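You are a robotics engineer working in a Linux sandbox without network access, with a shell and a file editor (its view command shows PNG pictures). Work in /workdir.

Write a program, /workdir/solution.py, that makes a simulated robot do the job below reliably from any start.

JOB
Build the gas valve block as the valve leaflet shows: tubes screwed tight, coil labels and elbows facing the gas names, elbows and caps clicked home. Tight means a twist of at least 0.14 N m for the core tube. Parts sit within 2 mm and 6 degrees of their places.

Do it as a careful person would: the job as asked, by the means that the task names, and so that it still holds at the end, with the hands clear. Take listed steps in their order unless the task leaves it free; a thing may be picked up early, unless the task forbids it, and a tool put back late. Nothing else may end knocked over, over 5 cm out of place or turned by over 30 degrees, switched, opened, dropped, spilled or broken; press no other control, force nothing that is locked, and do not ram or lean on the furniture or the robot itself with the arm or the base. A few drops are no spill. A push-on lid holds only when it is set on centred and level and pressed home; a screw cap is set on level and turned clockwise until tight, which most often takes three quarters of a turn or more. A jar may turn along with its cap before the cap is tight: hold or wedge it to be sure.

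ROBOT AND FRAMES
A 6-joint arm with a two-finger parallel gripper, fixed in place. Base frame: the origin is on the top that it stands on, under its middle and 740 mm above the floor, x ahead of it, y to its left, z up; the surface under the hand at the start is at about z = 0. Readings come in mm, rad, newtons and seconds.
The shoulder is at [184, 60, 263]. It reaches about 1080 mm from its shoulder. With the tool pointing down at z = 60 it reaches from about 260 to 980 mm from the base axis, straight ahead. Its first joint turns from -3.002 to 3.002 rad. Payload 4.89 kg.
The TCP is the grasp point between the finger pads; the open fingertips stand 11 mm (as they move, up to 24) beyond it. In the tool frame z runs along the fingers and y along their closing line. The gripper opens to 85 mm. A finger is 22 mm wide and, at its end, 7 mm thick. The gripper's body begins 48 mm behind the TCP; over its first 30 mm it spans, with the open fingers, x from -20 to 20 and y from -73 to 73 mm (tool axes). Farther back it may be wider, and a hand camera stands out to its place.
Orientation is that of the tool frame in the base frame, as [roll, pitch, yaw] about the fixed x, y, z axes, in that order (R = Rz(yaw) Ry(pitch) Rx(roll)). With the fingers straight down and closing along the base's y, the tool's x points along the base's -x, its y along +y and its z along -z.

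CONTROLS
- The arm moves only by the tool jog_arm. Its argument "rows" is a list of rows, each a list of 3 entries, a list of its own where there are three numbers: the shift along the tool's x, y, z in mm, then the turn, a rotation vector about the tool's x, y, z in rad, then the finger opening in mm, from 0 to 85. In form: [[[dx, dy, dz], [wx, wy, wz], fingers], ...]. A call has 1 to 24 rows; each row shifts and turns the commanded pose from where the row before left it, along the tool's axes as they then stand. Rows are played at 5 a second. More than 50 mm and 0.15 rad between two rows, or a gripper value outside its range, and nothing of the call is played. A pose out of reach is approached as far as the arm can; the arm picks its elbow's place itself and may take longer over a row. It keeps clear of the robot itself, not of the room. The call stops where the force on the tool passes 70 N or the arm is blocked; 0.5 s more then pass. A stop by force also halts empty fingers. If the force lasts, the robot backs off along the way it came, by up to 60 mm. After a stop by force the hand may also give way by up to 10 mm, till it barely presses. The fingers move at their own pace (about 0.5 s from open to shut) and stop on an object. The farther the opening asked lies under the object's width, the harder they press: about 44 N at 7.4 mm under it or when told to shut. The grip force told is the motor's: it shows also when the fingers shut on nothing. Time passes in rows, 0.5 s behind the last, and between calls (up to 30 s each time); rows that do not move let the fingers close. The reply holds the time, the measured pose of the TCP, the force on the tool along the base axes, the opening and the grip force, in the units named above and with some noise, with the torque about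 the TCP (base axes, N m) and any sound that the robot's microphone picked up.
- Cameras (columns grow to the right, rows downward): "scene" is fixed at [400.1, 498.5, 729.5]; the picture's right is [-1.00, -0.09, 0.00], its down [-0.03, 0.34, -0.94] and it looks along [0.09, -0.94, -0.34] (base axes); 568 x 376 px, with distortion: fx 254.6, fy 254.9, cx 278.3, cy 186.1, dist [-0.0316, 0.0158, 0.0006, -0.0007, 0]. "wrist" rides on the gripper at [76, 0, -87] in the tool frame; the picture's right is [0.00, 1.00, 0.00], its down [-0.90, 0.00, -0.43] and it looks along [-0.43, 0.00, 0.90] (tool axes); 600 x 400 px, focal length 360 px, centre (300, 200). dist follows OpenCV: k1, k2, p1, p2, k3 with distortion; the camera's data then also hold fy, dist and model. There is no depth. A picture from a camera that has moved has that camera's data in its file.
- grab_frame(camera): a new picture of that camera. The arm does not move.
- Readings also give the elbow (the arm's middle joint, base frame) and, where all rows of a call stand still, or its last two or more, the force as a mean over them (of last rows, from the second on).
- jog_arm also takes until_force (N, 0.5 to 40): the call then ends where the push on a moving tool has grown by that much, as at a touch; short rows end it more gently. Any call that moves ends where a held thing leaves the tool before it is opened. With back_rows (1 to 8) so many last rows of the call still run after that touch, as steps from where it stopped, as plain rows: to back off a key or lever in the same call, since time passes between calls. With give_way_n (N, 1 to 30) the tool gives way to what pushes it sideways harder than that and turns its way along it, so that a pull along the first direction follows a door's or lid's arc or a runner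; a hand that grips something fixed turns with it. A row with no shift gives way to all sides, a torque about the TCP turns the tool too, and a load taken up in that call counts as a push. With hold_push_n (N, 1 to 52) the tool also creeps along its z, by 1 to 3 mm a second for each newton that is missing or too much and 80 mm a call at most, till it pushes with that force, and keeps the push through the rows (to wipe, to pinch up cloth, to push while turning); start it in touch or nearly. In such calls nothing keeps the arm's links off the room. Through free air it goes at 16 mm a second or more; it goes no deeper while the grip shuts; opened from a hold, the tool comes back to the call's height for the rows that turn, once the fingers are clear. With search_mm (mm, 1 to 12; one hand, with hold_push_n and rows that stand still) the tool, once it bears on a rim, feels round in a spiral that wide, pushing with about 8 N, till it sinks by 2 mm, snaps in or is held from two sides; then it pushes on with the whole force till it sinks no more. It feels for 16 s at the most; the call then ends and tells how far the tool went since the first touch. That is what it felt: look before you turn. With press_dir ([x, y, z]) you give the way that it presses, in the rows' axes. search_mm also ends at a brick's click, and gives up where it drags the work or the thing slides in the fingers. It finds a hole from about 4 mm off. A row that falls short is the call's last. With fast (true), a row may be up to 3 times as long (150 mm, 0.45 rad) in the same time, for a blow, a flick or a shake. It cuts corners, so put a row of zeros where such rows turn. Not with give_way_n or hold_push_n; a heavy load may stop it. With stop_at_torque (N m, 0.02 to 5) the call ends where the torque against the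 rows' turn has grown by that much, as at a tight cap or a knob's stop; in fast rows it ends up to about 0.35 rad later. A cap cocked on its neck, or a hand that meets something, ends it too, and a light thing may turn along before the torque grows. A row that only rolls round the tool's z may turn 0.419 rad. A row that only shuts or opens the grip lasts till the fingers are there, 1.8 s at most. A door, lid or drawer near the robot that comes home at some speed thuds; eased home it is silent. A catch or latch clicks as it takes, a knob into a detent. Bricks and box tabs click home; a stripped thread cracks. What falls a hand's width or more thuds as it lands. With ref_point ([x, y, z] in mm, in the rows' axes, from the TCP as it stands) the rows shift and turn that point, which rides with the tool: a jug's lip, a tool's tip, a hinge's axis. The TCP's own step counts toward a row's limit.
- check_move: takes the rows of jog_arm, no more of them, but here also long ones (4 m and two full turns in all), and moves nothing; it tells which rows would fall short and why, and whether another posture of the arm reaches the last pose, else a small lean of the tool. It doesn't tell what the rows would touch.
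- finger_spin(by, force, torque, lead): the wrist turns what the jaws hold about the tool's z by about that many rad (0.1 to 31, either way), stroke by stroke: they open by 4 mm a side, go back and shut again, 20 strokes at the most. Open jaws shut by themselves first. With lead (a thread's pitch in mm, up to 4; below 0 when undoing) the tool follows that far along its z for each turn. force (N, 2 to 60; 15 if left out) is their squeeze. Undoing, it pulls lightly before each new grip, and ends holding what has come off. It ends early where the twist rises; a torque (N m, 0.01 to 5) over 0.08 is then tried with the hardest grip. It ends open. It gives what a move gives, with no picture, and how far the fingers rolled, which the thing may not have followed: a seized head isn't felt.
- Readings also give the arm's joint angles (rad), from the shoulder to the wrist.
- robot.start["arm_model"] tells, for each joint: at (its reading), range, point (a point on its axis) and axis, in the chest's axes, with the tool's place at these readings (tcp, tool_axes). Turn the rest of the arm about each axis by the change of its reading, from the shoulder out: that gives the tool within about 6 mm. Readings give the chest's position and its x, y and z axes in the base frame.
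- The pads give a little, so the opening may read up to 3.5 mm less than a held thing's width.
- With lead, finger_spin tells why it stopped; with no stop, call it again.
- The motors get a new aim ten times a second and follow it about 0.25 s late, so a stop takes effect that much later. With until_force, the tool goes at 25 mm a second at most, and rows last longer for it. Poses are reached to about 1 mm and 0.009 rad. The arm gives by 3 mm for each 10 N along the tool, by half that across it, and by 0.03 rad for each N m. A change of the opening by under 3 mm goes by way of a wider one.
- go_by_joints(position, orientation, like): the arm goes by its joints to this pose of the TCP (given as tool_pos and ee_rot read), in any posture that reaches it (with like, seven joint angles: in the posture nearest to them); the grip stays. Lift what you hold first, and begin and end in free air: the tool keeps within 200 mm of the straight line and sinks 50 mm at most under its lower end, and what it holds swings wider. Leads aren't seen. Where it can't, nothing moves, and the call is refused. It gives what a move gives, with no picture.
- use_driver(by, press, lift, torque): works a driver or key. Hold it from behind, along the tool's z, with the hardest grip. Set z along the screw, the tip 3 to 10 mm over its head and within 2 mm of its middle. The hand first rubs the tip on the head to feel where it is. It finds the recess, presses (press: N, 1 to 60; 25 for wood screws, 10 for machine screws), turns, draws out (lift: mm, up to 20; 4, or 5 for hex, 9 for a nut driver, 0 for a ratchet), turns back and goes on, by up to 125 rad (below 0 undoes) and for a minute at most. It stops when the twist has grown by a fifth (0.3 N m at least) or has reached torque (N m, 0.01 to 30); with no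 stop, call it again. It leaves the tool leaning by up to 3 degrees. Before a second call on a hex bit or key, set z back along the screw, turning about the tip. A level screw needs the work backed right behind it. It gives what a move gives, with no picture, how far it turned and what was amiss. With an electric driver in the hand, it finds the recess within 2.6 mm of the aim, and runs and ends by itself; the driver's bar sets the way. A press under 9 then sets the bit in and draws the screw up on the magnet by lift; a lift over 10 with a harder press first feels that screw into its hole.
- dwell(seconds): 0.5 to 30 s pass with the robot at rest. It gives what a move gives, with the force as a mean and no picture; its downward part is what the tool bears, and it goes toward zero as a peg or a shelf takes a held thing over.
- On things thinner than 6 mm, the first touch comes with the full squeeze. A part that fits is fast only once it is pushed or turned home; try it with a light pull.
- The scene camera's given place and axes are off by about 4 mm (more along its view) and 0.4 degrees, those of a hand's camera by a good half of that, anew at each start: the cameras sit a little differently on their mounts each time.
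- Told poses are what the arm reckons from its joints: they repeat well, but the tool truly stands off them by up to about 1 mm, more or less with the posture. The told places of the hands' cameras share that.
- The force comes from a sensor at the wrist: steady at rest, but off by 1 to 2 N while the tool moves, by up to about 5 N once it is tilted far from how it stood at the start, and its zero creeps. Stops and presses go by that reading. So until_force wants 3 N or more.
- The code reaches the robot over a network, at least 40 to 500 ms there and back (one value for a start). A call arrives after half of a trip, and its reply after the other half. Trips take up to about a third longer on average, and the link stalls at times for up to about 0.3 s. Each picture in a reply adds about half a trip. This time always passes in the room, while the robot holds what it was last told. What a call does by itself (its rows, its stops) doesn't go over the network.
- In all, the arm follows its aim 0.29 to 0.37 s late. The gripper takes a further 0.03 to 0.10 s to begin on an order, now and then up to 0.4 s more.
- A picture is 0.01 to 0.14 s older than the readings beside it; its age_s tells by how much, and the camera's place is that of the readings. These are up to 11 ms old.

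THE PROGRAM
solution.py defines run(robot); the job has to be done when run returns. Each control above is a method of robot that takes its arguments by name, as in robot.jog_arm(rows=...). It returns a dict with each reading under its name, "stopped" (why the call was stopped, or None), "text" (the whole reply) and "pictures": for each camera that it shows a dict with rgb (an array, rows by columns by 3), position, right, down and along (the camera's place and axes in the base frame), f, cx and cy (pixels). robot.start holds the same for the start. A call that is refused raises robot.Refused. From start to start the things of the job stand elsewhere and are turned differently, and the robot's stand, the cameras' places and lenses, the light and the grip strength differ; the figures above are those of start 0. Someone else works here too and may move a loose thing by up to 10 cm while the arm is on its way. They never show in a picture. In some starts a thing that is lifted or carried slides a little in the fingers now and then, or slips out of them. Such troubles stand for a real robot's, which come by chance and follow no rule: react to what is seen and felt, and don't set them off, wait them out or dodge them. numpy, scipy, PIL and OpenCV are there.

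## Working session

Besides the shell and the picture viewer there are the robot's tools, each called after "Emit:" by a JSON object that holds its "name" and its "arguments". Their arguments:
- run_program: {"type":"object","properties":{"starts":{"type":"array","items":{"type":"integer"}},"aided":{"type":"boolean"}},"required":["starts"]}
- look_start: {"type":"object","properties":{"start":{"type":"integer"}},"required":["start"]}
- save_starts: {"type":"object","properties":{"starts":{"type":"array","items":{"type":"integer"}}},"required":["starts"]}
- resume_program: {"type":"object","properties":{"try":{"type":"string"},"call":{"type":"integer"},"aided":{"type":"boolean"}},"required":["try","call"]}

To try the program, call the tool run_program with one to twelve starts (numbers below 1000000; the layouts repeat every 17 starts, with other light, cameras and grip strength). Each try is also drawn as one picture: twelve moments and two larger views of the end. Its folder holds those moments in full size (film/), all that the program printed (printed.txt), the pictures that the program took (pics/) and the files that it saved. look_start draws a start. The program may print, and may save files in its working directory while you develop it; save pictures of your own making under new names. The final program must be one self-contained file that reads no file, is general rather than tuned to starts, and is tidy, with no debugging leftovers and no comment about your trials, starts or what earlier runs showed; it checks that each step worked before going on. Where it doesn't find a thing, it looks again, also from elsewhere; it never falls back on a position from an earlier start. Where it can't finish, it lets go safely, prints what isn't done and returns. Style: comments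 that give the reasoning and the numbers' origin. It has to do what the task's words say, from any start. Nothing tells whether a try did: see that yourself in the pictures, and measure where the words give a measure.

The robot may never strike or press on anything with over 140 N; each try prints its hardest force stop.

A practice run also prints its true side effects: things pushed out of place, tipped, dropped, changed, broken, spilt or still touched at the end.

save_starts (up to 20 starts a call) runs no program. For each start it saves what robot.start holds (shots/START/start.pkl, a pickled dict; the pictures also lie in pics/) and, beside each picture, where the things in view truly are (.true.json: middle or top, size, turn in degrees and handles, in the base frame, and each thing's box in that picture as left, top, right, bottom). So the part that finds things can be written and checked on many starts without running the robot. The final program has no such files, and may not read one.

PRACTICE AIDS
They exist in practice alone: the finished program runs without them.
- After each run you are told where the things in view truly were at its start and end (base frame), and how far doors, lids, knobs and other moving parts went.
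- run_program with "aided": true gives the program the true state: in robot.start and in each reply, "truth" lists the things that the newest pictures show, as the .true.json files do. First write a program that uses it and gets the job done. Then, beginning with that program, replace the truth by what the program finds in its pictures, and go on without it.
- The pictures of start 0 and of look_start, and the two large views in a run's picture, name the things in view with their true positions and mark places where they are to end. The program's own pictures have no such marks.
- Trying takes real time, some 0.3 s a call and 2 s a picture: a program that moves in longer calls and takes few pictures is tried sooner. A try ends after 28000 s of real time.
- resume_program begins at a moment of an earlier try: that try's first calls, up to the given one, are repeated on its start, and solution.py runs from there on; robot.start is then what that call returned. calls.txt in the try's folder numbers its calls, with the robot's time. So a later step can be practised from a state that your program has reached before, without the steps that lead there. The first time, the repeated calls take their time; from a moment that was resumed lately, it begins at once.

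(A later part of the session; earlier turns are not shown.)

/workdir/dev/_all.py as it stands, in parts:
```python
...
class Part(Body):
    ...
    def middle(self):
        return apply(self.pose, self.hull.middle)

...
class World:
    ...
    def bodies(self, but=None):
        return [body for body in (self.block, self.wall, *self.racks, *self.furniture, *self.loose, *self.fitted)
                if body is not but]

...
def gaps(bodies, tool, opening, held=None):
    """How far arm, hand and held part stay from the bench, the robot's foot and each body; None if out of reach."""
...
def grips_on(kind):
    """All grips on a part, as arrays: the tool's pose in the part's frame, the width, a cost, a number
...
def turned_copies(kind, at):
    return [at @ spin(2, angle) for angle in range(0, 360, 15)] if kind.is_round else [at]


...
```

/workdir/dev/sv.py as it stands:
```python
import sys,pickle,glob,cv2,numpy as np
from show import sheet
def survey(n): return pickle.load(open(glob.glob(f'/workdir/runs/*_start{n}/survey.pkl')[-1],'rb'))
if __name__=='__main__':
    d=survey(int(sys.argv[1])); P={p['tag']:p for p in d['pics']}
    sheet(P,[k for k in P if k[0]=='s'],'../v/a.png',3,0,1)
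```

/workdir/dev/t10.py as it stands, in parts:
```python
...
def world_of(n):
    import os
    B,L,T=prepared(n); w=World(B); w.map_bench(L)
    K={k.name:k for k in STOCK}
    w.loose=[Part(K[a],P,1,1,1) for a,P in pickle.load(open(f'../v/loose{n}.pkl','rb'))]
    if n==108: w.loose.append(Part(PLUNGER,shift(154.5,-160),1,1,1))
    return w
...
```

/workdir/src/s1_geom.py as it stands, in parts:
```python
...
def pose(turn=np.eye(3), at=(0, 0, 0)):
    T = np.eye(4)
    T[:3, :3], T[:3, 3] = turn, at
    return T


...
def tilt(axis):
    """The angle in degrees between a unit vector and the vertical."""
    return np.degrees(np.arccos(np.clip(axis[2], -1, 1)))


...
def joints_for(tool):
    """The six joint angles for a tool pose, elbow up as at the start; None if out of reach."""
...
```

```bash
cd /workdir && cat src/s5_world.py
```

```text
# ---------------------------------------------------------------------------------------------
# What the robot knows of the bench, and how it finds it in pictures
# ---------------------------------------------------------------------------------------------

def bench_cover(block, looks, height):
    """A plan of what is not wood (+0.5), wood (-0.5) or unseen (0) at a height.

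    On the bench itself one look that shows wood is proof enough; higher up the looks are averaged."""
    points = Ground.points(block, height)
    pixels = [look.project(points) for look in looks]
    seen = np.array([sample(look.clear.astype(np.float32), p) > .99 for look, p in zip(looks, pixels)])
    wood = np.array([sample(look.maps['wood'], p) for look, p in zip(looks, pixels)]) * seen
    return np.float32((.5 - (wood.sum(0) / seen.sum(0).clip(1) if height else wood.max(0))) * seen.any(0))


def find_rectangle(cover, size, low, high):
    """The pose in the plan of the rectangle, with its middle between low and high, that stands out best."""
    best = (-np.inf, None)
    for yaw in np.arange(-30, 31, 1.5):
        points = Ground.points(spin(2, yaw))[..., :2]
        turned = sample(cover, (points - Ground.low[:2]) / Ground.CELL)
        inner, whole, outer = (cv2.boxFilter(turned, -1, [int((side + band) / Ground.CELL) | 1 for side in size],
                                             normalize=False) for band in (-16, 0, 16))
        score = (2 * whole - inner - outer) * ((points > low) & (points < high)).all(2)
        i = np.unravel_index(score.argmax(), score.shape)
        if score[i] > best[0]:
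            best = (score[i], spin(2, yaw) @ shift(Ground.X[i], Ground.Y[i]))
    return best[1]


def spots(look, kind):
    """The rays through the blobs of a kind's colour and size in a look, with their strengths."""
    size = (7 if kind is COIL else 3.5) * look.focal[0] / look.eye[2] / 2
    shown = cv2.resize(look.maps[kind.colour], None, fx=.5, fy=.5, interpolation=cv2.INTER_AREA)
    response = blur(shown, size) - .7 * blur(shown, 4 * size)
    peaks = (response == ndimage.maximum_filter(response, int(6 * size))) & (response > (.15 if kind is PLUNGER else .35))
    rows, columns = np.nonzero(peaks)
    flat = (2 * np.c_[columns, rows] + .5 - look.centre) / look.focal
    return zip(response[rows, columns], unit(np.c_[flat, np.ones(len(flat))] @ look.pose[:3, :3].T))


SHIFTS = np.array([(x, y, 0) for x in np.arange(-8, 9, 2.) for y in np.arange(-8, 9, 2.)])


class World:
    def __init__(self, block):
        self.block = Body(BLOCK, block)
        self.racks, self.loose, self.fitted = [], [], []
        # Till it has been surveyed, all that may stand on the bench is one lump, with the leaflets behind it.
        self.wall = Body((Box((-2000, 370, 0), (2000, 900, 2000)), Box((-1100, 150, 0), (-680, 400, 500))), block)
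        self.furniture = [Body((Box((-600, -320, 0), (1200, 250, 100)),), block),
                          Body((Tent(-320, 1000),), block @ shift(y=130))]

    def bodies(self, but=None):
        return [body for body in (self.block, self.wall, *self.racks, *self.furniture, *self.loose, *self.fitted)
                if body is not but]

    def around(self, point, but=None):
        """The things near a point that may hide some of a part there."""
        return [body for body in (self.block, *self.racks, *self.loose, *self.fitted)
                if body is not but and body.hull.distance(body.local(point)) < 70]

    def map_bench(self, looks):
        """Finds the racks beside the block, the leaflet behind it, and what else covers the bench."""
        block = self.block.pose
        covers = {height: bench_cover(block, looks, height) for height in (0, 5, 19)}
        self.racks = []
        for shape, low, high in ((PLUNGER_RACK, (-450, -200), (-150, 200)), (COIL_RACK, (150, -200), (420, 200))):
            at = block @ find_rectangle(covers[shape[0].high[2]], 2 * shape[0].half[:2], low, high)
            self.racks.append(Body(shape, fit(shape[:1], at, [look for look in looks if apart(look.pose, at) < 550])))
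        foot = block @ find_rectangle(covers[0], (420, 190), (-250, 150), (250, 400)) @ shift(y=-95)
        face = fit(LEAFLET_FACE, foot @ spin(0, -Tent.LEAN), [look for look in looks if apart(look.pose, foot) < 550])
        leaflet = Body(LEAFLET, face @ spin(0, Tent.LEAN) @ shift(y=-2))
        points = Ground.points(block, 1.)
        covered = ndimage.binary_closing(covers[0] > .1, iterations=6) | (covers[0] == 0) & (Ground.Y > 150)
        for body in (self.block, leaflet, *self.racks):
            covered &= body.hull.distance(body.local(points)) > 10
        # No part is 60 mm across, so what is wider than that is something else.
        covered = cv2.morphologyEx(covered.astype(np.uint8), cv2.MORPH_OPEN, np.ones((30, 30), np.uint8)) > 0
        self.furniture = [leaflet, Body((Ground(covered),), block)]

    def in_sight(self, point, eye):
        ray = point + np.outer(np.arange(25, np.linalg.norm(eye - point), 8), unit(eye - point))
        return not any(body.holds(ray).any() for body in (STAND, self.block, self.furniture[0]))

    def showing(self, point, looks, most=4):
        """The nearest of the looks that show a point."""
        star = point + 10 * np.r_[np.eye(3), -np.eye(3)]
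        clear = [look for look in looks if look.clear.ravel()[look.index(look.project(star))].all()
                 and self.in_sight(point, look.eye)]
        return sorted(clear, key=lambda look: np.linalg.norm(look.eye - point))[:most]

    def floors(self, point):
        """The heights of the level tops on which a part at this place could stand; on the plunger rack
        also that of a tube's foot in one of its holes."""
        heights, lowest = [0.], 0.
        for body in (self.block, *self.racks):
            for top in (solid for solid in body.shape if isinstance(solid, Box)):
                beyond = (np.abs(body.local(point) - top.middle) - top.half)[:2].max()
                heights += [top.high[2]] * int(beyond < 8)
                lowest = max(lowest, top.high[2] * (beyond < -8))
        return [height for height in heights if height >= lowest] + [19 - 6.8] * int(lowest == 19)

    def settle(self, kind, at, looks, but=None):
        """The part fitted from this pose: lying as it does, or any way if that explains the looks clearly better."""
        others = self.around(apply(at, kind.middle), but)
        poses = [fit(kind.shape, at, looks, LEVEL, others)]
        if len(looks) > 1:
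            poses.append(fit(kind.shape, poses[0], looks, FREE, others, (4, 3, 3, 2, 2, 2, 1.4, 1.4, 1, 1, 1, 1)))
        poses = [at @ OVERTURNED if kind is COIL and label_reading(at, looks) < -.1 else at for at in poses]
        parts = [Part(kind, at, *np.ravel(rate(kind, at, looks, others))) for at in poses]
        return parts[-1] if parts[-1].score > parts[0].score + .1 * abs(parts[0].score) + 2 else parts[0]

    def search(self, kind, eye, ray, looks):
        """The best of all the ways in which a part of this kind could lie on a ray."""
        def point_at(height):
            return eye + ray * (height - eye[2]) / ray[2]

        floors = [floor for floor in (0, 5, 8, 19 - 6.8, 19, BLOCK_TOP) if floor in self.floors(point_at(floor + 12))]
        views = self.showing(point_at(min(floors) + 15), looks) if floors else []
        tries = []
        for rest, floor in itertools.product(kind.rests, floors if views else ()):
            x, y, _ = point_at(floor + apply(rest, kind.middle)[2])
            poses = [shift(x, y, floor) @ spin(2, yaw) @ rest
                     for yaw in range(0, 360, 360 if kind.is_round and abs(rest[2, 2]) > .99 else 15)]
            scores = np.array([rate(kind, at, views[:3], (), SHIFTS, True)[0] for at in poses])
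            best = scores.max(1)
            tries += [(best[k], shift(*SHIFTS[scores[k].argmax()]) @ poses[k])
                      for k in np.nonzero((best >= np.roll(best, 1)) & (best >= np.roll(best, -1)))[0]]
        tries = sorted(tries, key=lambda entry: -entry[0])[:10]
        poses = [fit(kind.shape, at, views, reaches=(3, 2, 2, 1.4), coarse=True)
                 for score, at in tries if score > .6 * tries[0][0] + 3]
        part = self.best_of(kind, poses, views)
        return part and self.best_of(kind, [part.pose] + [part.pose @ twin for twin in kind.twins], views)

    def best_of(self, kind, poses, looks, but=None):
        poses = sorted(poses, key=lambda at: -rate(kind, at, looks)[0][0])[:3]
        # Parts are laid out standing, so the other ways of lying need a little more proof.
        return max((self.settle(kind, at, looks, but) for at in poses), default=None,
                   key=lambda part: part.score * (1.04 if part.pose[2, 2] > .9 else 1))

    def recheck(self, looks):
        """Refits the loose parts that the looks show. Those no longer there are forgotten and returned."""
        gone = []
        for part in list(self.loose):
            views = [look for look in self.showing(part.middle, looks)
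                     if unhidden(self.around(part.middle, part), part.middle[None], look.eye)[0]]
            seen = self.settle(part.kind, part.pose, views, part) if views else part
            if seen.plausible and apart(seen.pose, part.pose) < 6:
                part.pose = seen.pose
            else:
                self.loose.remove(part)
                gone.append(part)
        return gone

    def lacking(self, kind):
        return STOCK[kind] - sum(part.kind is kind for part in self.loose + self.fitted)

    def find_missing(self, looks, thorough=False):
        """Searches the looks for the kinds of which too few are known; on the block only if thorough."""
        for kind in STOCK:
            lacking = self.lacking(kind)
            blobs = [(*blob, look) for look in looks for blob in spots(look, kind)] if lacking > 0 else []
            # The block bears all the colours, and the racks are as grey as steel.
            misleading = [] if thorough else [self.block] + self.racks * (kind is PLUNGER)
            found, sure, tried = [], [], []
            for _, ray, look in sorted(blobs, key=lambda blob: -blob[0]):
                path = look.eye + np.outer(np.arange(110, -1, -3) - look.eye[2], ray / ray[2])
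                x, y = self.block.local(path[-1])[:2]
                if (abs(x) > 570 or not -400 < y < 330 or self.furniture[1].distance(path[-1:])[0] < 3
                        or any(body.distance(path).min() < 3 for body in (self.furniture[0], *misleading,
                                                                          *self.loose, *self.fitted, *sure))
                        or any(np.linalg.norm(path - point, axis=1).min() < 8 for point in tried)):
                    continue
                tried.append(path[-5])
                part = self.search(kind, look.eye, ray, looks)
                if part and part.plausible:
                    found.append(part)
                    sure += [part] * int(part.edges > .6)
                if len(sure) >= lacking:
                    break
            for part in sorted(found, key=lambda part: -part.edges - .2 * part.colour):
                if lacking > 0 and not any(part.overlaps(other) for other in self.loose + self.fitted):
                    self.loose.append(part)
                    lacking -= 1
```

```bash
cd /workdir && cat src/s6_plan.py dev/t10.py dev/t1.py dev/build.py
```

```text
# ---------------------------------------------------------------------------------------------
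# Keeping clear, and planning ways, views and grips
# ---------------------------------------------------------------------------------------------

FAR = 20.  # mm: gaps are not told apart beyond this


def segment_distance(points, a, b):
    along = np.clip((points - a) @ (b - a) / ((b - a) @ (b - a)), 0, 1)
    return np.linalg.norm(points - a - along[:, None] * (b - a), axis=1)


def clear_of_itself(links, arm, radii, hand):
    """The distances are the least at which check_move lets a move pass, and a little more."""
    plate, mast, column = STAND.shape
    wrist, upper_arm, forearm = arm[24:], links[0][:2], links[2][:2]
    return min((mast.distance(arm) - radii).min() - 3, plate.distance(wrist).min() - 76,
               column.distance(wrist).min() - 72, column.distance(hand).min() - 36,
               segment_distance(wrist, *upper_arm).min() - 128, segment_distance(hand, *upper_arm).min() - 95,
               segment_distance(hand, *forearm).min() - 62) > 0


def gaps(bodies, tool, opening, held=None):
    """How far arm, hand and held part stay from the bench, the robot's foot and each body; None if out of reach."""
    q = joints_for(tool)
    if q is None:
        return None
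    links = arm_at(q)[1]
    arm = np.vstack([a + np.outer(np.arange(8) / 7, b - a) for a, b, _ in links])
    radii = np.repeat([radius for _, _, radius in links], 8)
    hand, margins = hand_balls(int(np.ceil(opening)))
    hand = apply(tool, hand)
    if not clear_of_itself(links, arm, radii, hand[::5]):
        return None
    load = apply(tool @ held.pose, surface_of(held.shape)) if held else np.zeros((0, 3))
    points, radii = np.vstack([hand, load, arm]), np.r_[margins, np.zeros(len(load)), radii]
    bottoms = points[:, 2] - radii
    low = bottoms < 105 + FAR
    low_points, low_radii = points[low], radii[low]
    found = [min(FAR, bottoms.min()), STAND.gap(points[:-len(arm)], radii[:-len(arm)], FAR)]
    for body in bodies:
        if body.hull.high[2] > 105:
            found.append(body.gap(points, radii, FAR))
        else:
            near = low.any() and body.hull.distance(body.local(tool[:3, 3])) < 300
            found.append(body.gap(low_points, low_radii, FAR) if near else FAR)
    return np.array(found)


def clearance(bodies, tool, opening, held=None):
    found = gaps(bodies, tool, opening, held)
    return -np.inf if found is None else found.min()


def crowding(bodies, stages):
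    """A cost that grows as the stages (tool, opening, held) come close to anything; infinite under 1 mm."""
    least = FAR
    for stage in stages:
        found = gaps(bodies, *stage)
        if found is None or found.min() < 1:
            return np.inf
        least = np.minimum(least, found)
    return (4 / least - 4 / FAR).sum()


def line(start, goal, step=45., turn=.14):
    """Poses along the straight way, close enough together for the rows of jog_arm."""
    whole = turn_between(start, goal)
    count = int(np.ceil(max(1, apart(start, goal) / step, np.linalg.norm(whole) / turn)))
    return [pose(start[:3, :3] @ Rotation.from_rotvec(whole * share).as_matrix(),
                 start[:3, 3] + (goal - start)[:3, 3] * share) for share in np.arange(1, count + 1) / count]


def joint_path(stops):
    """Poses that join the stops by even turns of the joints, three to a row; None if one is out of reach."""
    joints = [joints_for(stop) for stop in stops]
    if any(q is None for q in joints):
        return None
    path = []
    for a, b in zip(joints, joints[1:]):
        probe = [arm_at(a + (b - a) * k / 8)[0] for k in range(9)]
        rows = 8 * max(max(apart(u, v) / 46, np.linalg.norm(turn_between(u, v)) / .138) for u, v in zip(probe, probe[1:]))
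        count = 3 * int(np.ceil(rows))
        path += [arm_at(a + (b - a) * (k + 1) / count)[0] for k in range(count)]
    return path


def lifted(tool, height, back=0):
    """The pose drawn back along the fingers and raised to a height, nearer in or farther out if need be."""
    for pull in (0, 60, 120, 200, 300, -60, -120):
        raised = tool @ shift(z=-back)
        raised[2, 3] = max(height, raised[2, 3])
        raised[:2, 3] -= pull * unit(tool[:2, 3] - SHOULDER[:2])
        if joints_for(raised) is not None:
            return raised
    return tool


def routes(bodies, start, goal, opening, held=None):
    """Clear ways between two poses, the lowest first: a part that slips out then falls least."""
    ends = [(end, min(15, clearance(bodies, end, opening, held)) - 1.5) for end in (start, goal)]
    vias = [[]] + [[lifted(start, height, first), lifted(goal, height, last)]
                   for first, last in ((0, 0), (0, 80), (80, 0), (80, 80)) for height in (110, 150, 210, 330, 450)]
    for via in vias:
        path = joint_path([start, *via, goal])
        # The arm lags and cuts corners, so it gets 15 mm of room, less only close to a tight end.
        if path is not None and all(
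                clearance(bodies, tool, opening, held) >= min(15, *(max(gap, -3) + .15 * apart(tool, end) for end, gap in ends))
                for tool in path[2::3] + path[::3] + path[1::3]):
            yield path[2::3] or [goal]


def views(world, target, distance, azimuth, slant, start):
    """Tool poses that show a point about as asked (azimuth in the block's frame), the best first."""
    frame, now, options = pose(world.block.pose[:3, :3], target), joints_for(start), []
    for turn, lean, roll in itertools.product((0, 25, -25, 55, -55, 90, -90, 135, -135, 180),
                                              {slant, 0, 12, 25, 40, 55}, (0, 45, -45, 90, -90, 180)):
        tool = frame @ view_pose((0, 0, 0), distance, azimuth + turn, lean, roll)
        q = joints_for(tool)
        if q is not None:
            # Looking straight down, it matters only that the picture's long side lies along the bench.
            askew = abs(turn) / 30 + abs(roll) / 90 if slant else abs(np.sin(np.radians(turn + roll))) / 2
            options.append((askew + abs(lean - slant) / 12 + (0 if now is None else .3 * np.abs(q - now).max()), tool))
    for _, tool in sorted(options, key=lambda option: option[0]):
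        if world.in_sight(target, (tool @ CAMERA)[:3, 3]) and clearance(world.bodies(), tool, 85) >= FAR:
            yield tool


def faces(left, right, low, high):
    """Points at which both pads can bear, in the plane between them."""
    return np.array([(x, 0, z) for x in np.arange(left, right + .1, 2) for z in np.arange(low, high + .1, 1.)])


def holds_on(kind):
    """Where a part can be pinched: a frame whose y is the closing line, the width, the bearing points and a cost."""
    if kind is PLUNGER:
        return [(pose(), 11.9, faces(0, 0, 2, 38), 0)]
    if kind is TUBE:
        return [(pose(), 17, faces(0, 0, 19, 50), 0), (pose(), 28.1, faces(0, 0, 7, 18), 0)]
    if kind is CAP:
        return [(pose(), 22.2, faces(0, 0, 0, 11), 0)]
    if kind is COIL:
        ends = faces(-14, 14, -16, 16)
        return [(spin(2, 90), 32, faces(-16, 16, 2, 32), 0), (shift(y=1.5), 39, faces(-10, 10, 6, 28), 1),
                (shift(z=17) @ spin(0, 90), 34, ends[np.linalg.norm(ends, axis=1) > 10], 1)]
    hose_end = faces(-6, 6, -6, 6)
    return [(spin(2, 90), 16, faces(-7, 7, -9, 7), 0),
            (shift(y=-8.25), 32.5, hose_end[np.linalg.norm(hose_end, axis=1) < 7.3], 1)]


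@lru_cache(None)
def grips_on(kind):
    """All grips on a part, as arrays: the tool's pose in the part's frame, the width, a cost, a number
    shared by grips that differ only by a shift, and the fingertips' corners."""
    rows = []
    for group, ((frame, width, bearing, extra), angle) in enumerate(itertools.product(holds_on(kind), range(0, 360, 15))):
        axes = frame @ spin(1, angle)
        bearing, skin = bearing @ spin(1, angle)[:3, :3], apply(inverse(axes), surface_of(kind.shape, 2.))
        wider, middle = skin[np.abs(skin[:, 1]) > width / 2 + .4], skin.mean(0)
        for x in np.arange(-40, 41, 2.):
            inside, blocking = bearing[np.abs(bearing[:, 0] - x) < 10], wider[np.abs(wider[:, 0] - x) < PAD_HALF + 2]
            for depth in np.arange(inside[:, 2].min() + 3, inside[:, 2].max() + 6, 1.5) if len(inside) else ():
                pinched = inside[(inside[:, 2] < depth - .5) & (inside[:, 2] > depth - 34)]
                # Only friction keeps the part from turning between the pads, so the spread of the points counts.
                spread = np.sqrt(pinched.var(0).sum()) if len(pinched) else 0
                if spread < 2 or (blocking[:, 2] < depth + 2).any():
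                    continue
                centre = pinched.mean(0)
                cost = extra + 10 / spread + .15 * abs(centre[0] - x) + .03 * np.linalg.norm(centre - middle)
                for flip in (0,) if kind.is_round else (0, 1):
                    tool = axes @ shift(x, 0, depth - fingertip(width)) @ spin(2, 180 * flip)
                    rows.append((tool, width, cost, 2 * group + flip))
    tools, widths, costs, groups = map(np.array, zip(*rows))
    corners = np.stack([np.c_[np.full(len(rows), x * PAD_HALF), y * (widths / 2 + 12), fingertip(widths), np.ones(len(rows))]
                        for x in (-1, 1) for y in (-1, 1)], 1)
    return tools, widths, costs, groups, corners @ tools.transpose(0, 2, 1)


# Where a part is to go: the poses that would do, the level under the fingers, and how far above its place it
# first meets what it goes into.
Target = namedtuple('Target', 'poses floor entry')
# A way to take a part there: the tool at the pick, the part's width, the opening before, the shifts of the way out,
# and the tool at the target.
Move = namedtuple('Move', 'cost pick width opening way_out place')
HOVER = 60.  # mm back from a pick, where the part is in the middle of the picture
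LET_GO = 8.  # mm that the fingers open to release


def turned_copies(kind, at):
    return [at @ spin(2, angle) for angle in range(0, 360, 15)] if kind.is_round else [at]


def pick_option(world, part, tool, width):
    """The cost of this pick, the opening for it and the way out with the part."""
    others, held = world.bodies(part), Part(part.kind, inverse(tool) @ part.pose)
    cost, opening = min((extra + crowding(others, [(tool, width)] + [(tool @ shift(z=-back), width + spare)
                                                                     for back in (0, 14, 30, 45, HOVER)]), width + spare)
                        for spare, extra in ((16, 0), (8, 1.5)))
    if cost < np.inf and clearance([part], tool, opening) > 1:
        # Straight up; or, under the robot's plate, a little up and then out sideways.
        aside = shift(*-70 * unit(tool[:3, 2] * [1, 1, 0]))
        for way in ([shift(z=30), shift(z=55)], [shift(z=14), shift(z=14) @ aside]):
            stages = [step @ tool for step in way]
            if (crowding(others, [(stage, width) for stage in stages]) < np.inf
                    and all(clearance([], stage, width, held) > 3 for stage in line(*stages, 12))
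                    and clearance(others, stages[-1], width, held) > 2):
                return cost, opening, way
    return np.inf, None, None


def place_cost(bodies, tool, width, entry):
    return crowding(bodies, [(tool, width + LET_GO), *((shift(z=up) @ tool, width) for up in (0, entry / 2, entry + 15)),
                             *((tool @ shift(z=-back), width + LET_GO) for back in (20, 40, HOVER))])


def plan_moves(world, part, target, start):
    """Ways to take a part to the target in one grip, the best first."""
    tools, widths, costs, groups, corners = grips_on(part.kind)
    sides = [turned_copies(part.kind, part.pose), target.poses]
    floors = [max(min(world.floors(part.middle)), apply(part.pose, part.kind.skin)[:, 2].min()), target.floor]
    leans, bounds = [], []
    for poses, floor in zip(sides, floors):
        ups = np.array(poses)[:, 2]
        lean = np.degrees(np.arccos(np.clip(-ups[:, :3] @ tools[:, :3, 2].T, -1, 1)))
        height = (corners @ ups.T).min(1).T - floor
        leans.append(np.where((lean < 70) & (height > 1.3), (lean / 32) ** 2, np.inf))
        bounds.append(leans[-1] + 4 / height.clip(1, FAR) - 4 / FAR)
    least = costs + bounds[0].min(0) + bounds[1].min(0)
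    # Of grips that differ only by a shift, the best and two that reach less deep are enough.
    chosen, depths = [], {}
    for k in np.argsort(least)[:np.isfinite(least).sum()]:
        depth, before = tools[k, :3, 3] @ tools[k, :3, 2], depths.setdefault(groups[k], [])
        if len(before) < 3 and all(depth < other - 1.4 for other in before):
            before.append(depth)
            chosen.append(k)
    moves, now, others = [], joints_for(start), world.bodies(part)

    def best(side, k, near, rate_tool):
        """The cheapest turn of a grip at the pick or at the target, with a small cost for turning the wrist."""
        options = [(v, joints_for(sides[side][v] @ tools[k])) for v in np.nonzero(np.isfinite(leans[side][:, k]))[0]]
        options = [(0 if near is None else .2 * abs(q[5] - near[5]), v) for v, q in options if q is not None]
        found = (np.inf, None)
        for turning, v in sorted(options):
            if bounds[side][v, k] + turning < found[0] - .2:
                cost, *details = rate_tool(sides[side][v] @ tools[k])
                found = min(found, (cost + leans[side][v, k] + turning, v, *details), key=lambda option: option[0])
        return found

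    for k in chosen:
        if len(moves) > 2 and least[k] > moves[0].cost - .5:
            break
        pick_cost, v, *details = best(0, k, now, lambda tool: pick_option(world, part, tool, widths[k]))
        if pick_cost < np.inf:
            tool = sides[0][v] @ tools[k]
            cost, v = best(1, k, joints_for(tool), lambda at: (place_cost(others, at, widths[k], target.entry),))
            if cost < np.inf:
                moves.append(Move(costs[k] + pick_cost + cost, tool, widths[k], *details, sides[1][v] @ tools[k]))
                moves.sort(key=lambda move: move.cost)
    return moves


# For each kind: how far back from the block's middle it goes, its height there, the level under the
# fingers, and the height at which it first meets what it goes into.
SEATS = {PLUNGER: (BORE_Y, 27, BLOCK_TOP, 43), TUBE: (BORE_Y, 40, BLOCK_TOP, 67), COIL: (BORE_Y, 55, 61, 97),
         CAP: (BORE_Y, 89.5, 89, 97), **{kind: (PORT_Y, 53, BLOCK_TOP, 66) for kind in ELBOWS.values()}}


def seat_for(world, kind, station):
    y, z, floor, meets = SEATS[kind]
    return Target(turned_copies(kind, world.block.pose @ shift(STATIONS[station], y, z)), floor, meets - z)
from t1 import *
np.set_printoptions(legacy='1.25')
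def world_of(n):
    import os
    B,L,T=prepared(n); w=World(B); w.map_bench(L)
    K={k.name:k for k in STOCK}
    w.loose=[Part(K[a],P,1,1,1) for a,P in pickle.load(open(f'../v/loose{n}.pkl','rb'))]
    if n==108: w.loose.append(Part(PLUNGER,shift(154.5,-160),1,1,1))
    return w
if __name__=='__main__':
  for n in map(int,sys.argv[1:]):
    w=world_of(n); now=w.block.pose@view_pose((0,0,43),300,-90,25); out=[]; t0=time.time()
    for kinds in ([PLUNGER]*3,[TUBE]*3,list(ELBOWS.values()),[COIL]*3,[CAP]*3):
        for kind,st in zip(kinds,STATIONS):
            t=time.time(); seat=seat_for(w,kind,st)
            opts=[(plan_moves(w,p,seat,now),p) for p in w.loose if p.kind is kind]
            ok=[o for o in opts if o[0]]
            if not ok:
                p=opts[0][1]; out.append(f'\n   NONE {kind.name} tilt {tilt(p.pose[:3,2]):.0f} {p.middle.round()} {apply(inverse(w.block.pose),p.middle).round()}\n')
            else:
                ms,p=min(ok,key=lambda o:o[0][0].cost); m=ms[0]
                r1=next(routes(w.bodies(),now,m.pick@shift(z=-HOVER),m.opening),None)
                held=Part(kind,inverse(m.pick)@p.pose); now=shift(z=seat.entry+15)@m.place
                r2=next(routes(w.bodies(p),m.way_out[-1]@m.pick,now,m.width,held),None); now=m.place@shift(z=-HOVER)
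                out.append(f"{kind.name[:4]} {m.cost:.1f} w{m.width:.0f}+{m.opening-m.width:.0f} l{tilt(-m.pick[:3,2]):.0f}/{tilt(-m.place[:3,2]):.0f}{' aside' if m.way_out[0][2,3]<20 else ''}{'' if r1 else ' NOROUTE1'}{'' if r2 else ' NOROUTE2'} |")
            w.loose.remove(p); w.fitted.append(Part(kind,seat.poses[0]@shift(z=-3*(kind is TUBE))))
    print(n,round(time.time()-t0),'s',*out,flush=True)
import build,time
from sv import *
build.load(globals())
np.set_printoptions(precision=2,suppress=True,linewidth=200)
ALL=list(range(102,117))+[100,118]
def truth_of(d):
    T={}
    for p in d['pics']:
        for x in p['truth']: T[(x['name'],round(x['centre'][0]/4),round(x['centre'][1]/4))]=x
    return list(T.values())
def prepared(n,verbose=False):
    d=survey(n); t=time.time()
    import os
    f=f'/workdir/v/cal{n}.pkl'
    if verbose or not os.path.exists(f):
        L=[Look(p,p['tool'],85) for p in d['pics'][:5]]
        s2,B2=spot_block(L[0]); 
        B3,corr,m=calibrate(B2,L); B0=B3; c0=corr
        wood=np.median([k.wood for k in L],0)
        L=[Look(p,p['tool'],85,wood,corr) for p in d['pics']]
        B3,corr,m=calibrate(B3,L)
        pickle.dump((B3,corr,wood),open(f,'wb'))
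    B3,corr,wood=pickle.load(open(f,'rb'))
    L=[Look(p,p['tool'],85,wood,corr) for p in d['pics']]
    for l,p in zip(L,d['pics']): l.rgb=p['rgb']; l.tag=p['tag']
    T=truth_of(d)
    if verbose:
        tr=[x for x in T if 'manifold' in x['name']][0]
        print(n,(inverse(B3)@B0)[:3,3],B3[2,3].round(2),'err',apply(inverse(B3),tr['centre']),round(np.degrees(np.arctan2(B3[1,0],B3[0,0]))-tr['yaw'],1)%360,corr[:3],corr[3:]*1000,(corr-c0)[:3],(corr-c0)[3:]*1000,round(m,2),round(time.time()-t,1))
    return B3,L,T
if __name__=='__main__':
    for n in ALL: prepared(n,True)
import sys,glob,os
def source(extra=()):
    return '\n\n'.join(open(f).read().rstrip('\n')+'\n' for f in sorted(glob.glob('/workdir/src/s*.py'))+list(extra))
def load(g,extra=()):
    open('/workdir/dev/_all.py','w').write(source(extra))
    exec(compile(source(extra),'/workdir/dev/_all.py','exec'),g)
if __name__=='__main__':
    open('/workdir/solution.py','w').write(source(sys.argv[1:]))
```

```bash
cd /workdir && cat dev/survey_exp.py dev/fake.py dev/sv.py dev/t6.py dev/t7.py dev/show.py; ls runs runs/007_start7 v | head -120
```

```text
import pickle
class Picture:
    def __init__(s,c):
        s.rgb=c['rgb']; s.p=np.array(c['position']); s.R=np.c_[c['right'],c['down'],c['along']]; s.f=np.array([c['f'],c.get('fy',c['f'])]); s.c=np.array([c['cx'],c['cy']])-.5; s.dist=c.get('dist'); s.model=c.get('model')
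    def project(s,X):
        Y=(X-s.p)@s.R; z=np.where(Y[...,2:]>5,Y[...,2:],1e-3); n=Y[...,:2]/z
        if s.dist is not None:
            r2=np.minimum((n*n).sum(-1,keepdims=True),4); n=n*(1+s.dist[0]*r2+s.dist[1]*r2*r2)
        return np.clip(n*s.f+s.c,-1e4,1e4)
def find_block(pic,cell=4.):
    xs,ys=np.arange(-700,1100,cell),np.arange(-1000,1000,cell); X,Y=np.meshgrid(xs,ys)
    L=np.log(pic.rgb.astype(np.float32)+15)
    opp=np.dstack([L[...,k]-np.delete(L,k,2).max(2) for k in (1,0,2)])
    uv=pic.project(np.dstack([X,Y,X*0+43])).astype(np.float32)
    top=cv2.GaussianBlur(cv2.remap(opp,uv[...,0],uv[...,1],cv2.INTER_LINEAR),(0,0),4/cell)
    best=np.full(X.shape,-9.,np.float32); turn=np.zeros(X.shape)
    def at(k,d):
        return cv2.warpAffine(top[...,k],np.float32([[1,0,-d[0]/cell],[0,1,-d[1]/cell]]),X.shape[::-1])
    for a in np.radians(np.arange(0,360,4)):
        u=np.array([np.cos(a),np.sin(a)]); v=np.array([-u[1],u[0]])
        sc=np.min([at(k,u*66*(k-1))-np.max([at(k,u*66*(k-1)+o).clip(0) for o in (u*33,-u*33,v*30)],0) for k in range(3)],0)
        m=sc>best; best[m]=sc[m]; turn[m]=a
    j=np.unravel_index(best.argmax(),best.shape); a=turn[j]
    return shift(X[j]-22*np.sin(a),Y[j]+22*np.cos(a))@spin(2,np.degrees(a))
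STAND = Body((Box((-125, -218, 0), (152, 92, 100)), Round(36, 0, 1200, at=(-85, -165, 0)), Round(98, 0, 330, at=(60, 0, 0))), pose())
def segment_distance(points, a, b):
    along = np.clip((points - a) @ (b - a) / ((b - a) @ (b - a)), 0, 1)
    return np.linalg.norm(points - a - along[:, None] * (b - a), axis=1)
class World:
    def __init__(s): s.bodies=[]
    def clearance(s,tool,opening,enough=25.):
        q=joints_for(tool)
        if q is None: return -99
        hand,m=hand_balls(opening); hand=apply(tool,hand); links=arm_at(q)[1]
        balls=np.vstack([np.c_[np.linspace(a,b,10),np.full(10,r)] for a,b,r in links])
        P=np.vstack([balls[:,:3],hand]); r=np.r_[balls[:,3],m]
        own=min(STAND.gap(P[10:],r[10:],30),(STAND.shape[1].distance(P[:10])-72).min(),(segment_distance(P[30:],*links[0][:2])-r[30:]).min()-80,(segment_distance(hand,*links[2][:2])).min()-60)
        if own<0: return -50
        g=min(enough,(P[:,2]-r).min())
        for b in s.bodies: g=b.gap(P,r,g)
        return g
def joint_path(stops):
    qs=[joints_for(T) for T in stops]
    if any(q is None for q in qs): return None
    out=[]
    for a,b,A,B in zip(qs,qs[1:],stops,stops[1:]):
        n=int(max(1,apart(A,B)/48,np.abs(b-a).max()/.15))
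        while True:
            P=[arm_at(a+(b-a)*i/n)[0] for i in range(n+1)]
            if all(apart(u,v)<48 and np.linalg.norm(turn_between(u,v))<.145 for u,v in zip(P,P[1:])): break
            n+=1+n//6
        out+=P[1:]
    return out
def rows_of(start,poses,w):
    return [[(inverse(a)@b)[:3,3].tolist(),turn_between(a,b).tolist(),float(w)] for a,b in zip([start]+poses,poses)]
def tool_of(r): return pose(Rotation.from_euler('xyz',r['ee_rot']).as_matrix(),r['tool_pos'])
def lifted(T,h):
    for pull in (0,60,120,200,300,-60,-120):
        L=T.copy(); L[2,3]=max(h,T[2,3]); L[:2,3]-=pull*unit(T[:2,3]-SHOULDER[:2])
        if joints_for(L) is not None: return L
    return T
class Arm:
    def __init__(s,robot,world): s.robot=robot; s.world=world; s.last=robot.start; s.aim=tool_of(s.last); s.w=85
    def follow(s,P):
        for i in range(0,len(P),24):
            s.last=s.robot.jog_arm(rows=rows_of(s.aim,P[i:i+24],s.w)); s.aim=P[i:i+24][-1]
            if s.last['stopped']: print('STOP',s.last['stopped']); s.aim=tool_of(s.last); return False
        return True
    def travel(s,goal):
        need=min(20,s.world.clearance(s.aim,s.w)-2)
        for via in [[]]+[[lifted(s.aim,h),lifted(goal,h)] for h in (200,330,450)]:
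            P=joint_path([s.aim]+via+[goal])
            if P and all(s.world.clearance(T,s.w)>=need for T in P):
                k=(len(P)+23)//24
                r=s.robot.check_move(rows=rows_of(s.aim,P[::-k][::-1],s.w))
                if 'would fall short' in r: print('short',np.round(joints_for(goal),1),r['text'].split('(')[1][:60]); continue
                return s.follow(P+[P[-1]]*2)
        return False
def run(robot):
    out={'start':{k:v for k,v in robot.start.items()},'pics':[]}
    try:
        w=World(); a=Arm(robot,w)
        B=find_block(Picture(robot.start['pictures']['scene'])); out['block']=B
        w.bodies=[Body((Box((-600,-320,0),(1200,250,100)),),B),Body((Tent(-320,1000),),B@shift(y=130)),Body((Box((-2000,350,0),(2000,900,2000)),Box((-1100,150,0),(-700,400,500))),B)]
        up=a.aim.copy(); up[2,3]=max(up[2,3],360); n=int(apart(up,a.aim)/45)+1
        a.follow([pose(up[:3,:3],a.aim[:3,3]+(up-a.aim)[:3,3]*(i+1)/n) for i in range(n)])
        def shot(tag,cands):
            q0=joints_for(a.aim); ok=[]
            for c,T in cands:
                q=joints_for(T)
                if q is not None: ok.append((c+np.abs(q-q0).max()*.3,T))
            for c,T in sorted(ok,key=lambda t:t[0]):
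                if w.clearance(T,85)>=24 and a.travel(T):
                    r=robot.grab_frame(camera='wrist'); p=r['pictures']['wrist']; p['tool']=tool_of(a.last); p['truth']=r.get('truth'); p['tag']=tag; out['pics'].append(p); return
            print('no view',tag)
        for az in (-90,0,180,-45,-135):
            shot(f'cal{az}',[(abs(d)/20+abs(r)/60+abs(sl-25)/15,B@view_pose((0,0,43),240,az+d,sl,r)) for d in (0,20,-20) for r in (0,45,-45,90,-90,180) for sl in (25,12)])
        X=[-450,-270,-90,90,270,450]
        for x,y in [(x,110) for x in X]+[(x,-160) for x in X[::-1]]:
            shot(f's{x}_{y}',[(sl/12+(az!=-90)*(sl>0)*.3+abs(np.sin(np.radians(r+az+90)))*.5,B@view_pose((x,y,0),370,az,sl,r)) for az in (-90,0,90,180,-45,-135) for r in (0,90,-90,180) for sl in (0,12,25,40,55)])
        print('t',a.last['t'])
    finally:
        pickle.dump(out,open('survey.pkl','wb'))
# dry run without the simulator
import sys,pickle,time,numpy as np
sys.path.insert(0,'/workdir'); import solution as S
class R:
    def __init__(s,n): s.start=pickle.load(open(f'/workdir/shots/{n}/start.pkl','rb')); s.T=S.tool_of(s.start); s.n=0
    def jog_arm(s,rows,**k):
        for d,w,f in rows:
            assert np.linalg.norm(d)<=50 and np.linalg.norm(w)<=.15
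            s.T=S.nudged(s.T,np.r_[d,w]); s.n+=1
        return dict(tool_pos=s.T[:3,3],ee_rot=S.Rotation.from_matrix(s.T[:3,:3]).as_euler('xyz'),stopped=None,t=s.n/5)
    def check_move(s,rows): return {}
    def grab_frame(s,camera): return {'pictures':{'wrist':{}}}
for n in range(17):
    t=time.time(); S.run(R(n)); print(n,round(time.time()-t,1))
import sys,pickle,glob,cv2,numpy as np
from show import sheet
def survey(n): return pickle.load(open(glob.glob(f'/workdir/runs/*_start{n}/survey.pkl')[-1],'rb'))
if __name__=='__main__':
    d=survey(int(sys.argv[1])); P={p['tag']:p for p in d['pics']}
    sheet(P,[k for k in P if k[0]=='s'],'../v/a.png',3,0,1)
from t1 import *
np.set_printoptions(legacy='1.25')
import t1
NAME={'coil':'valve coil','plunger':'valve plunger','cap':'coil cap','core tube':'core tube',**{c+' elbow':c+' hose elbow' for c in STATIONS}}
def err(p,T):
    c=[x for x in T if x['name']==NAME[p.kind.name]]
    x=min(c,key=lambda x:np.linalg.norm(p.middle-x['centre']))
    return p.middle-x['centre'],x
def desc(p,T):
    e,x=err(p,T)
    return f"{p.kind.name:12s} sc {p.score:5.0f} e {p.edges:.2f} c {p.colour:.2f} err {e.round(1)} tilt {tilt(p.pose[:3,2]):.0f}/{x['tilt']} yaw {(np.degrees(np.arctan2(p.pose[1,0],p.pose[0,0]))-x['yaw']+180)%360-180 if not p.kind.is_round else 0:.0f}"
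if __name__=='__main__':
  for n in (map(int,sys.argv[1:]) if sys.argv[1:] else ALL):
    B,L,T=prepared(n); t=time.time(); t1.LOG=[]
    w=World(B); w.map_bench(L); t2=time.time(); w.find_missing(L)
    print(n,len(w.loose),'searches',len(t1.LOG),round(t2-t,1),round(time.time()-t2,1))
    for p in w.loose:
        e,x=err(p,T)
        if len(sys.argv)==2 or p.edges<.62 or (np.abs(e).max()>2.2 and x['tilt'] not in (37,)) or abs(tilt(p.pose[:3,2])-x['tilt'])>3 or (p.kind is COIL and abs(float(desc(p,T).split()[-1]))>3): print('  ',desc(p,T))
    print('   labels',[round(label_reading(p.pose,w.showing(p.middle,L)),2) for p in w.loose if p.kind is COIL],[round(p.edges,2) for p in w.loose if p.kind in (COIL,PLUNGER)])
    pickle.dump([(p.kind.name,p.pose) for p in w.loose],open(f'../v/loose{n}.pkl','wb'))
    for k,p,s,xy,tag in t1.LOG:
        if len(sys.argv)==2: print(k.name,round(s,2),np.round(xy),tag,round(p.edges,2) if p else None,end=' | ')
        if p and p not in w.loose and p.edges>.45: print('     rej',desc(p,T),round(s,2),apply(inverse(B),p.middle).round())
from t1 import *
def true_pose(x,kind):
    R=spin(2,x['yaw']); b=Body(kind.shape,pose())
    return shift(*x['centre'])@R@shift(*-b.hull.middle)
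def crop(l,P,kind,draw=True,half=36,k=5,img=None):
    c=l.project(apply(P,kind.middle)); x,y=int(c[0])-half,int(c[1])-half
    src=l.rgb[...,::-1] if img is None else img
    src=cv2.copyMakeBorder(src,half,half,half,half,0)
    im=cv2.resize(src[y+half:y+3*half,x+half:x+3*half],None,fx=k,fy=k,interpolation=cv2.INTER_CUBIC)
    if draw:
        pts,_=outline(kind.shape,P,l)
        for q in (l.project(apply(P,pts))-[x,y]+.5)*k: cv2.circle(im,tuple(q.astype(int)),1,(0,0,255),-1)
    return im
if __name__=='__main__':
    n=int(sys.argv[1]); B,L,T=prepared(n); w=World(B); rows=[]
    w.furniture=[Body(LEAFLET,B@shift(y=400))]
    for x in [x for x in T if x['name']=='valve coil']:
        P=true_pose(x,COIL); V=w.showing(np.array(x['centre']),L); P=fit(COIL.shape,P,V)
        print(x['centre'],rate(COIL,P,V),len(V))
        V=(V*3)[:3]
        rows.append(np.hstack([crop(l,P,COIL,d) for l in V for d in (0,1)]))
    cv2.imwrite('../v/a.png',np.vstack(rows))
import pickle,sys,cv2,numpy as np
def sheet(pics,keys,out,cols,half,scale,c=(300,200)):
    ims=[]
    for k in keys:
        im=pics[k]['rgb'][:,:,::-1]
        if half: im=im[c[1]-half:c[1]+half,c[0]-half:c[0]+half]
        im=cv2.resize(im,None,fx=scale,fy=scale,interpolation=cv2.INTER_CUBIC); cv2.putText(im,str(k),(4,16),0,0.55,(255,255,0),1); ims.append(im)
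    while len(ims)%cols: ims.append(ims[0]*0)
    cv2.imwrite(out,np.vstack([np.hstack(ims[i:i+cols]) for i in range(0,len(ims),cols)]))
runs:
002_start7
003_start0
004_start0
006_start7
007_start7
008_start7
009_start7
010_start100
010_start101
010_start102
010_start103
010_start104
010_start105
011_start101
011_start102
011_start106
012_start106
012_start107
012_start108
012_start109
012_start110
012_start111
012_start112
012_start113
012_start114
012_start115
012_start116
012_start118

runs/007_start7:
calls.txt
film
film.png
log.txt
pics
pics.pkl
printed.txt
solution.py

v:
a.png
b.png
cal100.pkl
cal102.pkl
cal103.pkl
cal104.pkl
cal105.pkl
cal106.pkl
cal107.pkl
cal108.pkl
cal109.pkl
cal110.pkl
cal111.pkl
cal112.pkl
cal113.pkl
cal114.pkl
cal115.pkl
cal116.pkl
cal118.pkl
loose100.pkl
loose102.pkl
loose103.pkl
loose104.pkl
loose105.pkl
loose106.pkl
loose107.pkl
loose108.pkl
loose109.pkl
loose110.pkl
loose111.pkl
loose112.pkl
loose113.pkl
loose114.pkl
loose115.pkl
loose116.pkl
loose118.pkl
s0.png
s1.png
survey.pkl
w0.png
w1.png
```

View /workdir/start0/pics/000_scene.png

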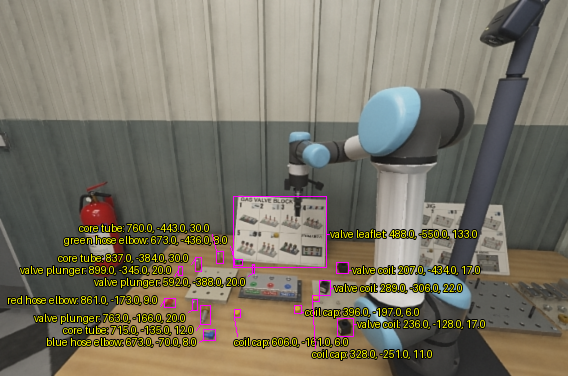

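```bash
cd /workdir/dev && export OMP_NUM_THREADS=1 && cat > t11.py <<'E'
from t10 import *
from collections import Counter
def why(w,bodies,tool,opening):
    q=joints_for(tool)
    if q is None: return 'reach'
    g=gaps(bodies,tool,opening)
    if g is None: return 'self'
    if g.min()<1:
        i=g.argmin(); return ['bench','stand'][i] if i<2 else (bodies[i-2].kind.name if isinstance(bodies[i-2],Part) else f'b{i-2}')
    return 'ok'
if __name__=='__main__':
  n=int(sys.argv[1]); w=world_of(n)
  for p in w.loose: print(p.kind.name,p.middle.round(),round(tilt(p.pose[:3,2])))
  for p in w.loose:
    if np.linalg.norm(p.middle[:2]-np.array(list(map(float,sys.argv[2:4]))))<25:
        print(p.kind.name,p.middle)
        tools,widths,costs,groups,corners=grips_on(p.kind)
        R={}
        for g in np.unique(groups):
            ks=np.nonzero(groups==g)[0]; ks=ks[np.argsort(costs[ks])][::max(1,len(ks)//12)]
            for k in ks:
              for P in turned_copies(p.kind,p.pose):
                T=P@tools[k]; l=round(tilt(-T[:3,2])/5)*5
                if l<=90: R.setdefault((widths[k],l),Counter())[why(w,w.bodies(p),T,widths[k]+8)]+=1
        for k in sorted(R): print(k,dict(R[k]))
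E
python t11.py 108 154 -160; python t11.py 102 860 -174 | tail -22
```

```text
coil [ 171. -501.   17.] 0
coil [ 141. -757.   17.] 0
coil [ 384. -804.   17.] 0
green elbow [ 141. -346.    8.] 90
red elbow [ 164. -245.    8.] 90
blue elbow [365. -65.  16.] 90
core tube [ 388. -342.   30.] 0
core tube [ 445. -143.   30.] 0
core tube [391. -38.  30.] 0
cap [ 170. -659.    6.] 0
cap [ 454. -664.    6.] 0
cap [ 301. -752.    6.] 0
plunger [ 170. -290.   20.] 0
plunger [ 156. -203.   20.] 0
plunger [ 154. -160.   20.] 0
plunger [ 154.5 -160.    20. ]
(11.9, 0) {'reach': 312}
(11.9, 15) {'reach': 624}
(11.9, 30) {'reach': 448, 'self': 52, 'stand': 98, 'plunger': 1, 'ok': 1}
(11.9, 45) {'reach': 403, 'stand': 69, 'b2': 47, 'self': 57, 'bench': 23, 'ok': 13, 'plunger': 12}
(11.9, 60) {'reach': 364, 'bench': 78, 'b2': 13, 'self': 91, 'stand': 40, 'plunger': 19, 'ok': 19}
(11.9, 75) {'reach': 364, 'bench': 104, 'self': 103, 'b2': 21, 'b0': 23, 'stand': 5, 'plunger': 4}
(11.9, 90) {'reach': 429, 'b2': 43, 'self': 65, 'bench': 49, 'b0': 30, 'core tube': 5, 'green elbow': 1, 'coil': 2}
plunger [ 591. -389.   20.] 0
plunger [ 898. -347.   20.] 0
red elbow [ 860.27 -174.24    9.76]
(16.0, 5) {'ok': 26}
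(16.0, 10) {'ok': 26}
(16.0, 20) {'ok': 12, 'reach': 14}
(16.0, 25) {'ok': 24, 'bench': 2}
(16.0, 35) {'reach': 26}
(16.0, 40) {'ok': 14, 'bench': 2, 'b2': 4, 'plunger': 1, 'core tube': 3}
(16.0, 50) {'reach': 26}
(16.0, 55) {'ok': 12, 'b2': 12, 'bench': 2}
(16.0, 65) {'reach': 26}
(16.0, 70) {'b0': 24}
(16.0, 80) {'reach': 26}
(16.0, 85) {'reach': 13, 'bench': 13}
(32.5, 35) {'reach': 26}
(32.5, 40) {'reach': 48}
(32.5, 45) {'reach': 52}
(32.5, 55) {'reach': 26, 'bench': 26}
(32.5, 65) {'reach': 26, 'self': 26}
(32.5, 80) {'reach': 52}
(32.5, 90) {'reach': 52}
```

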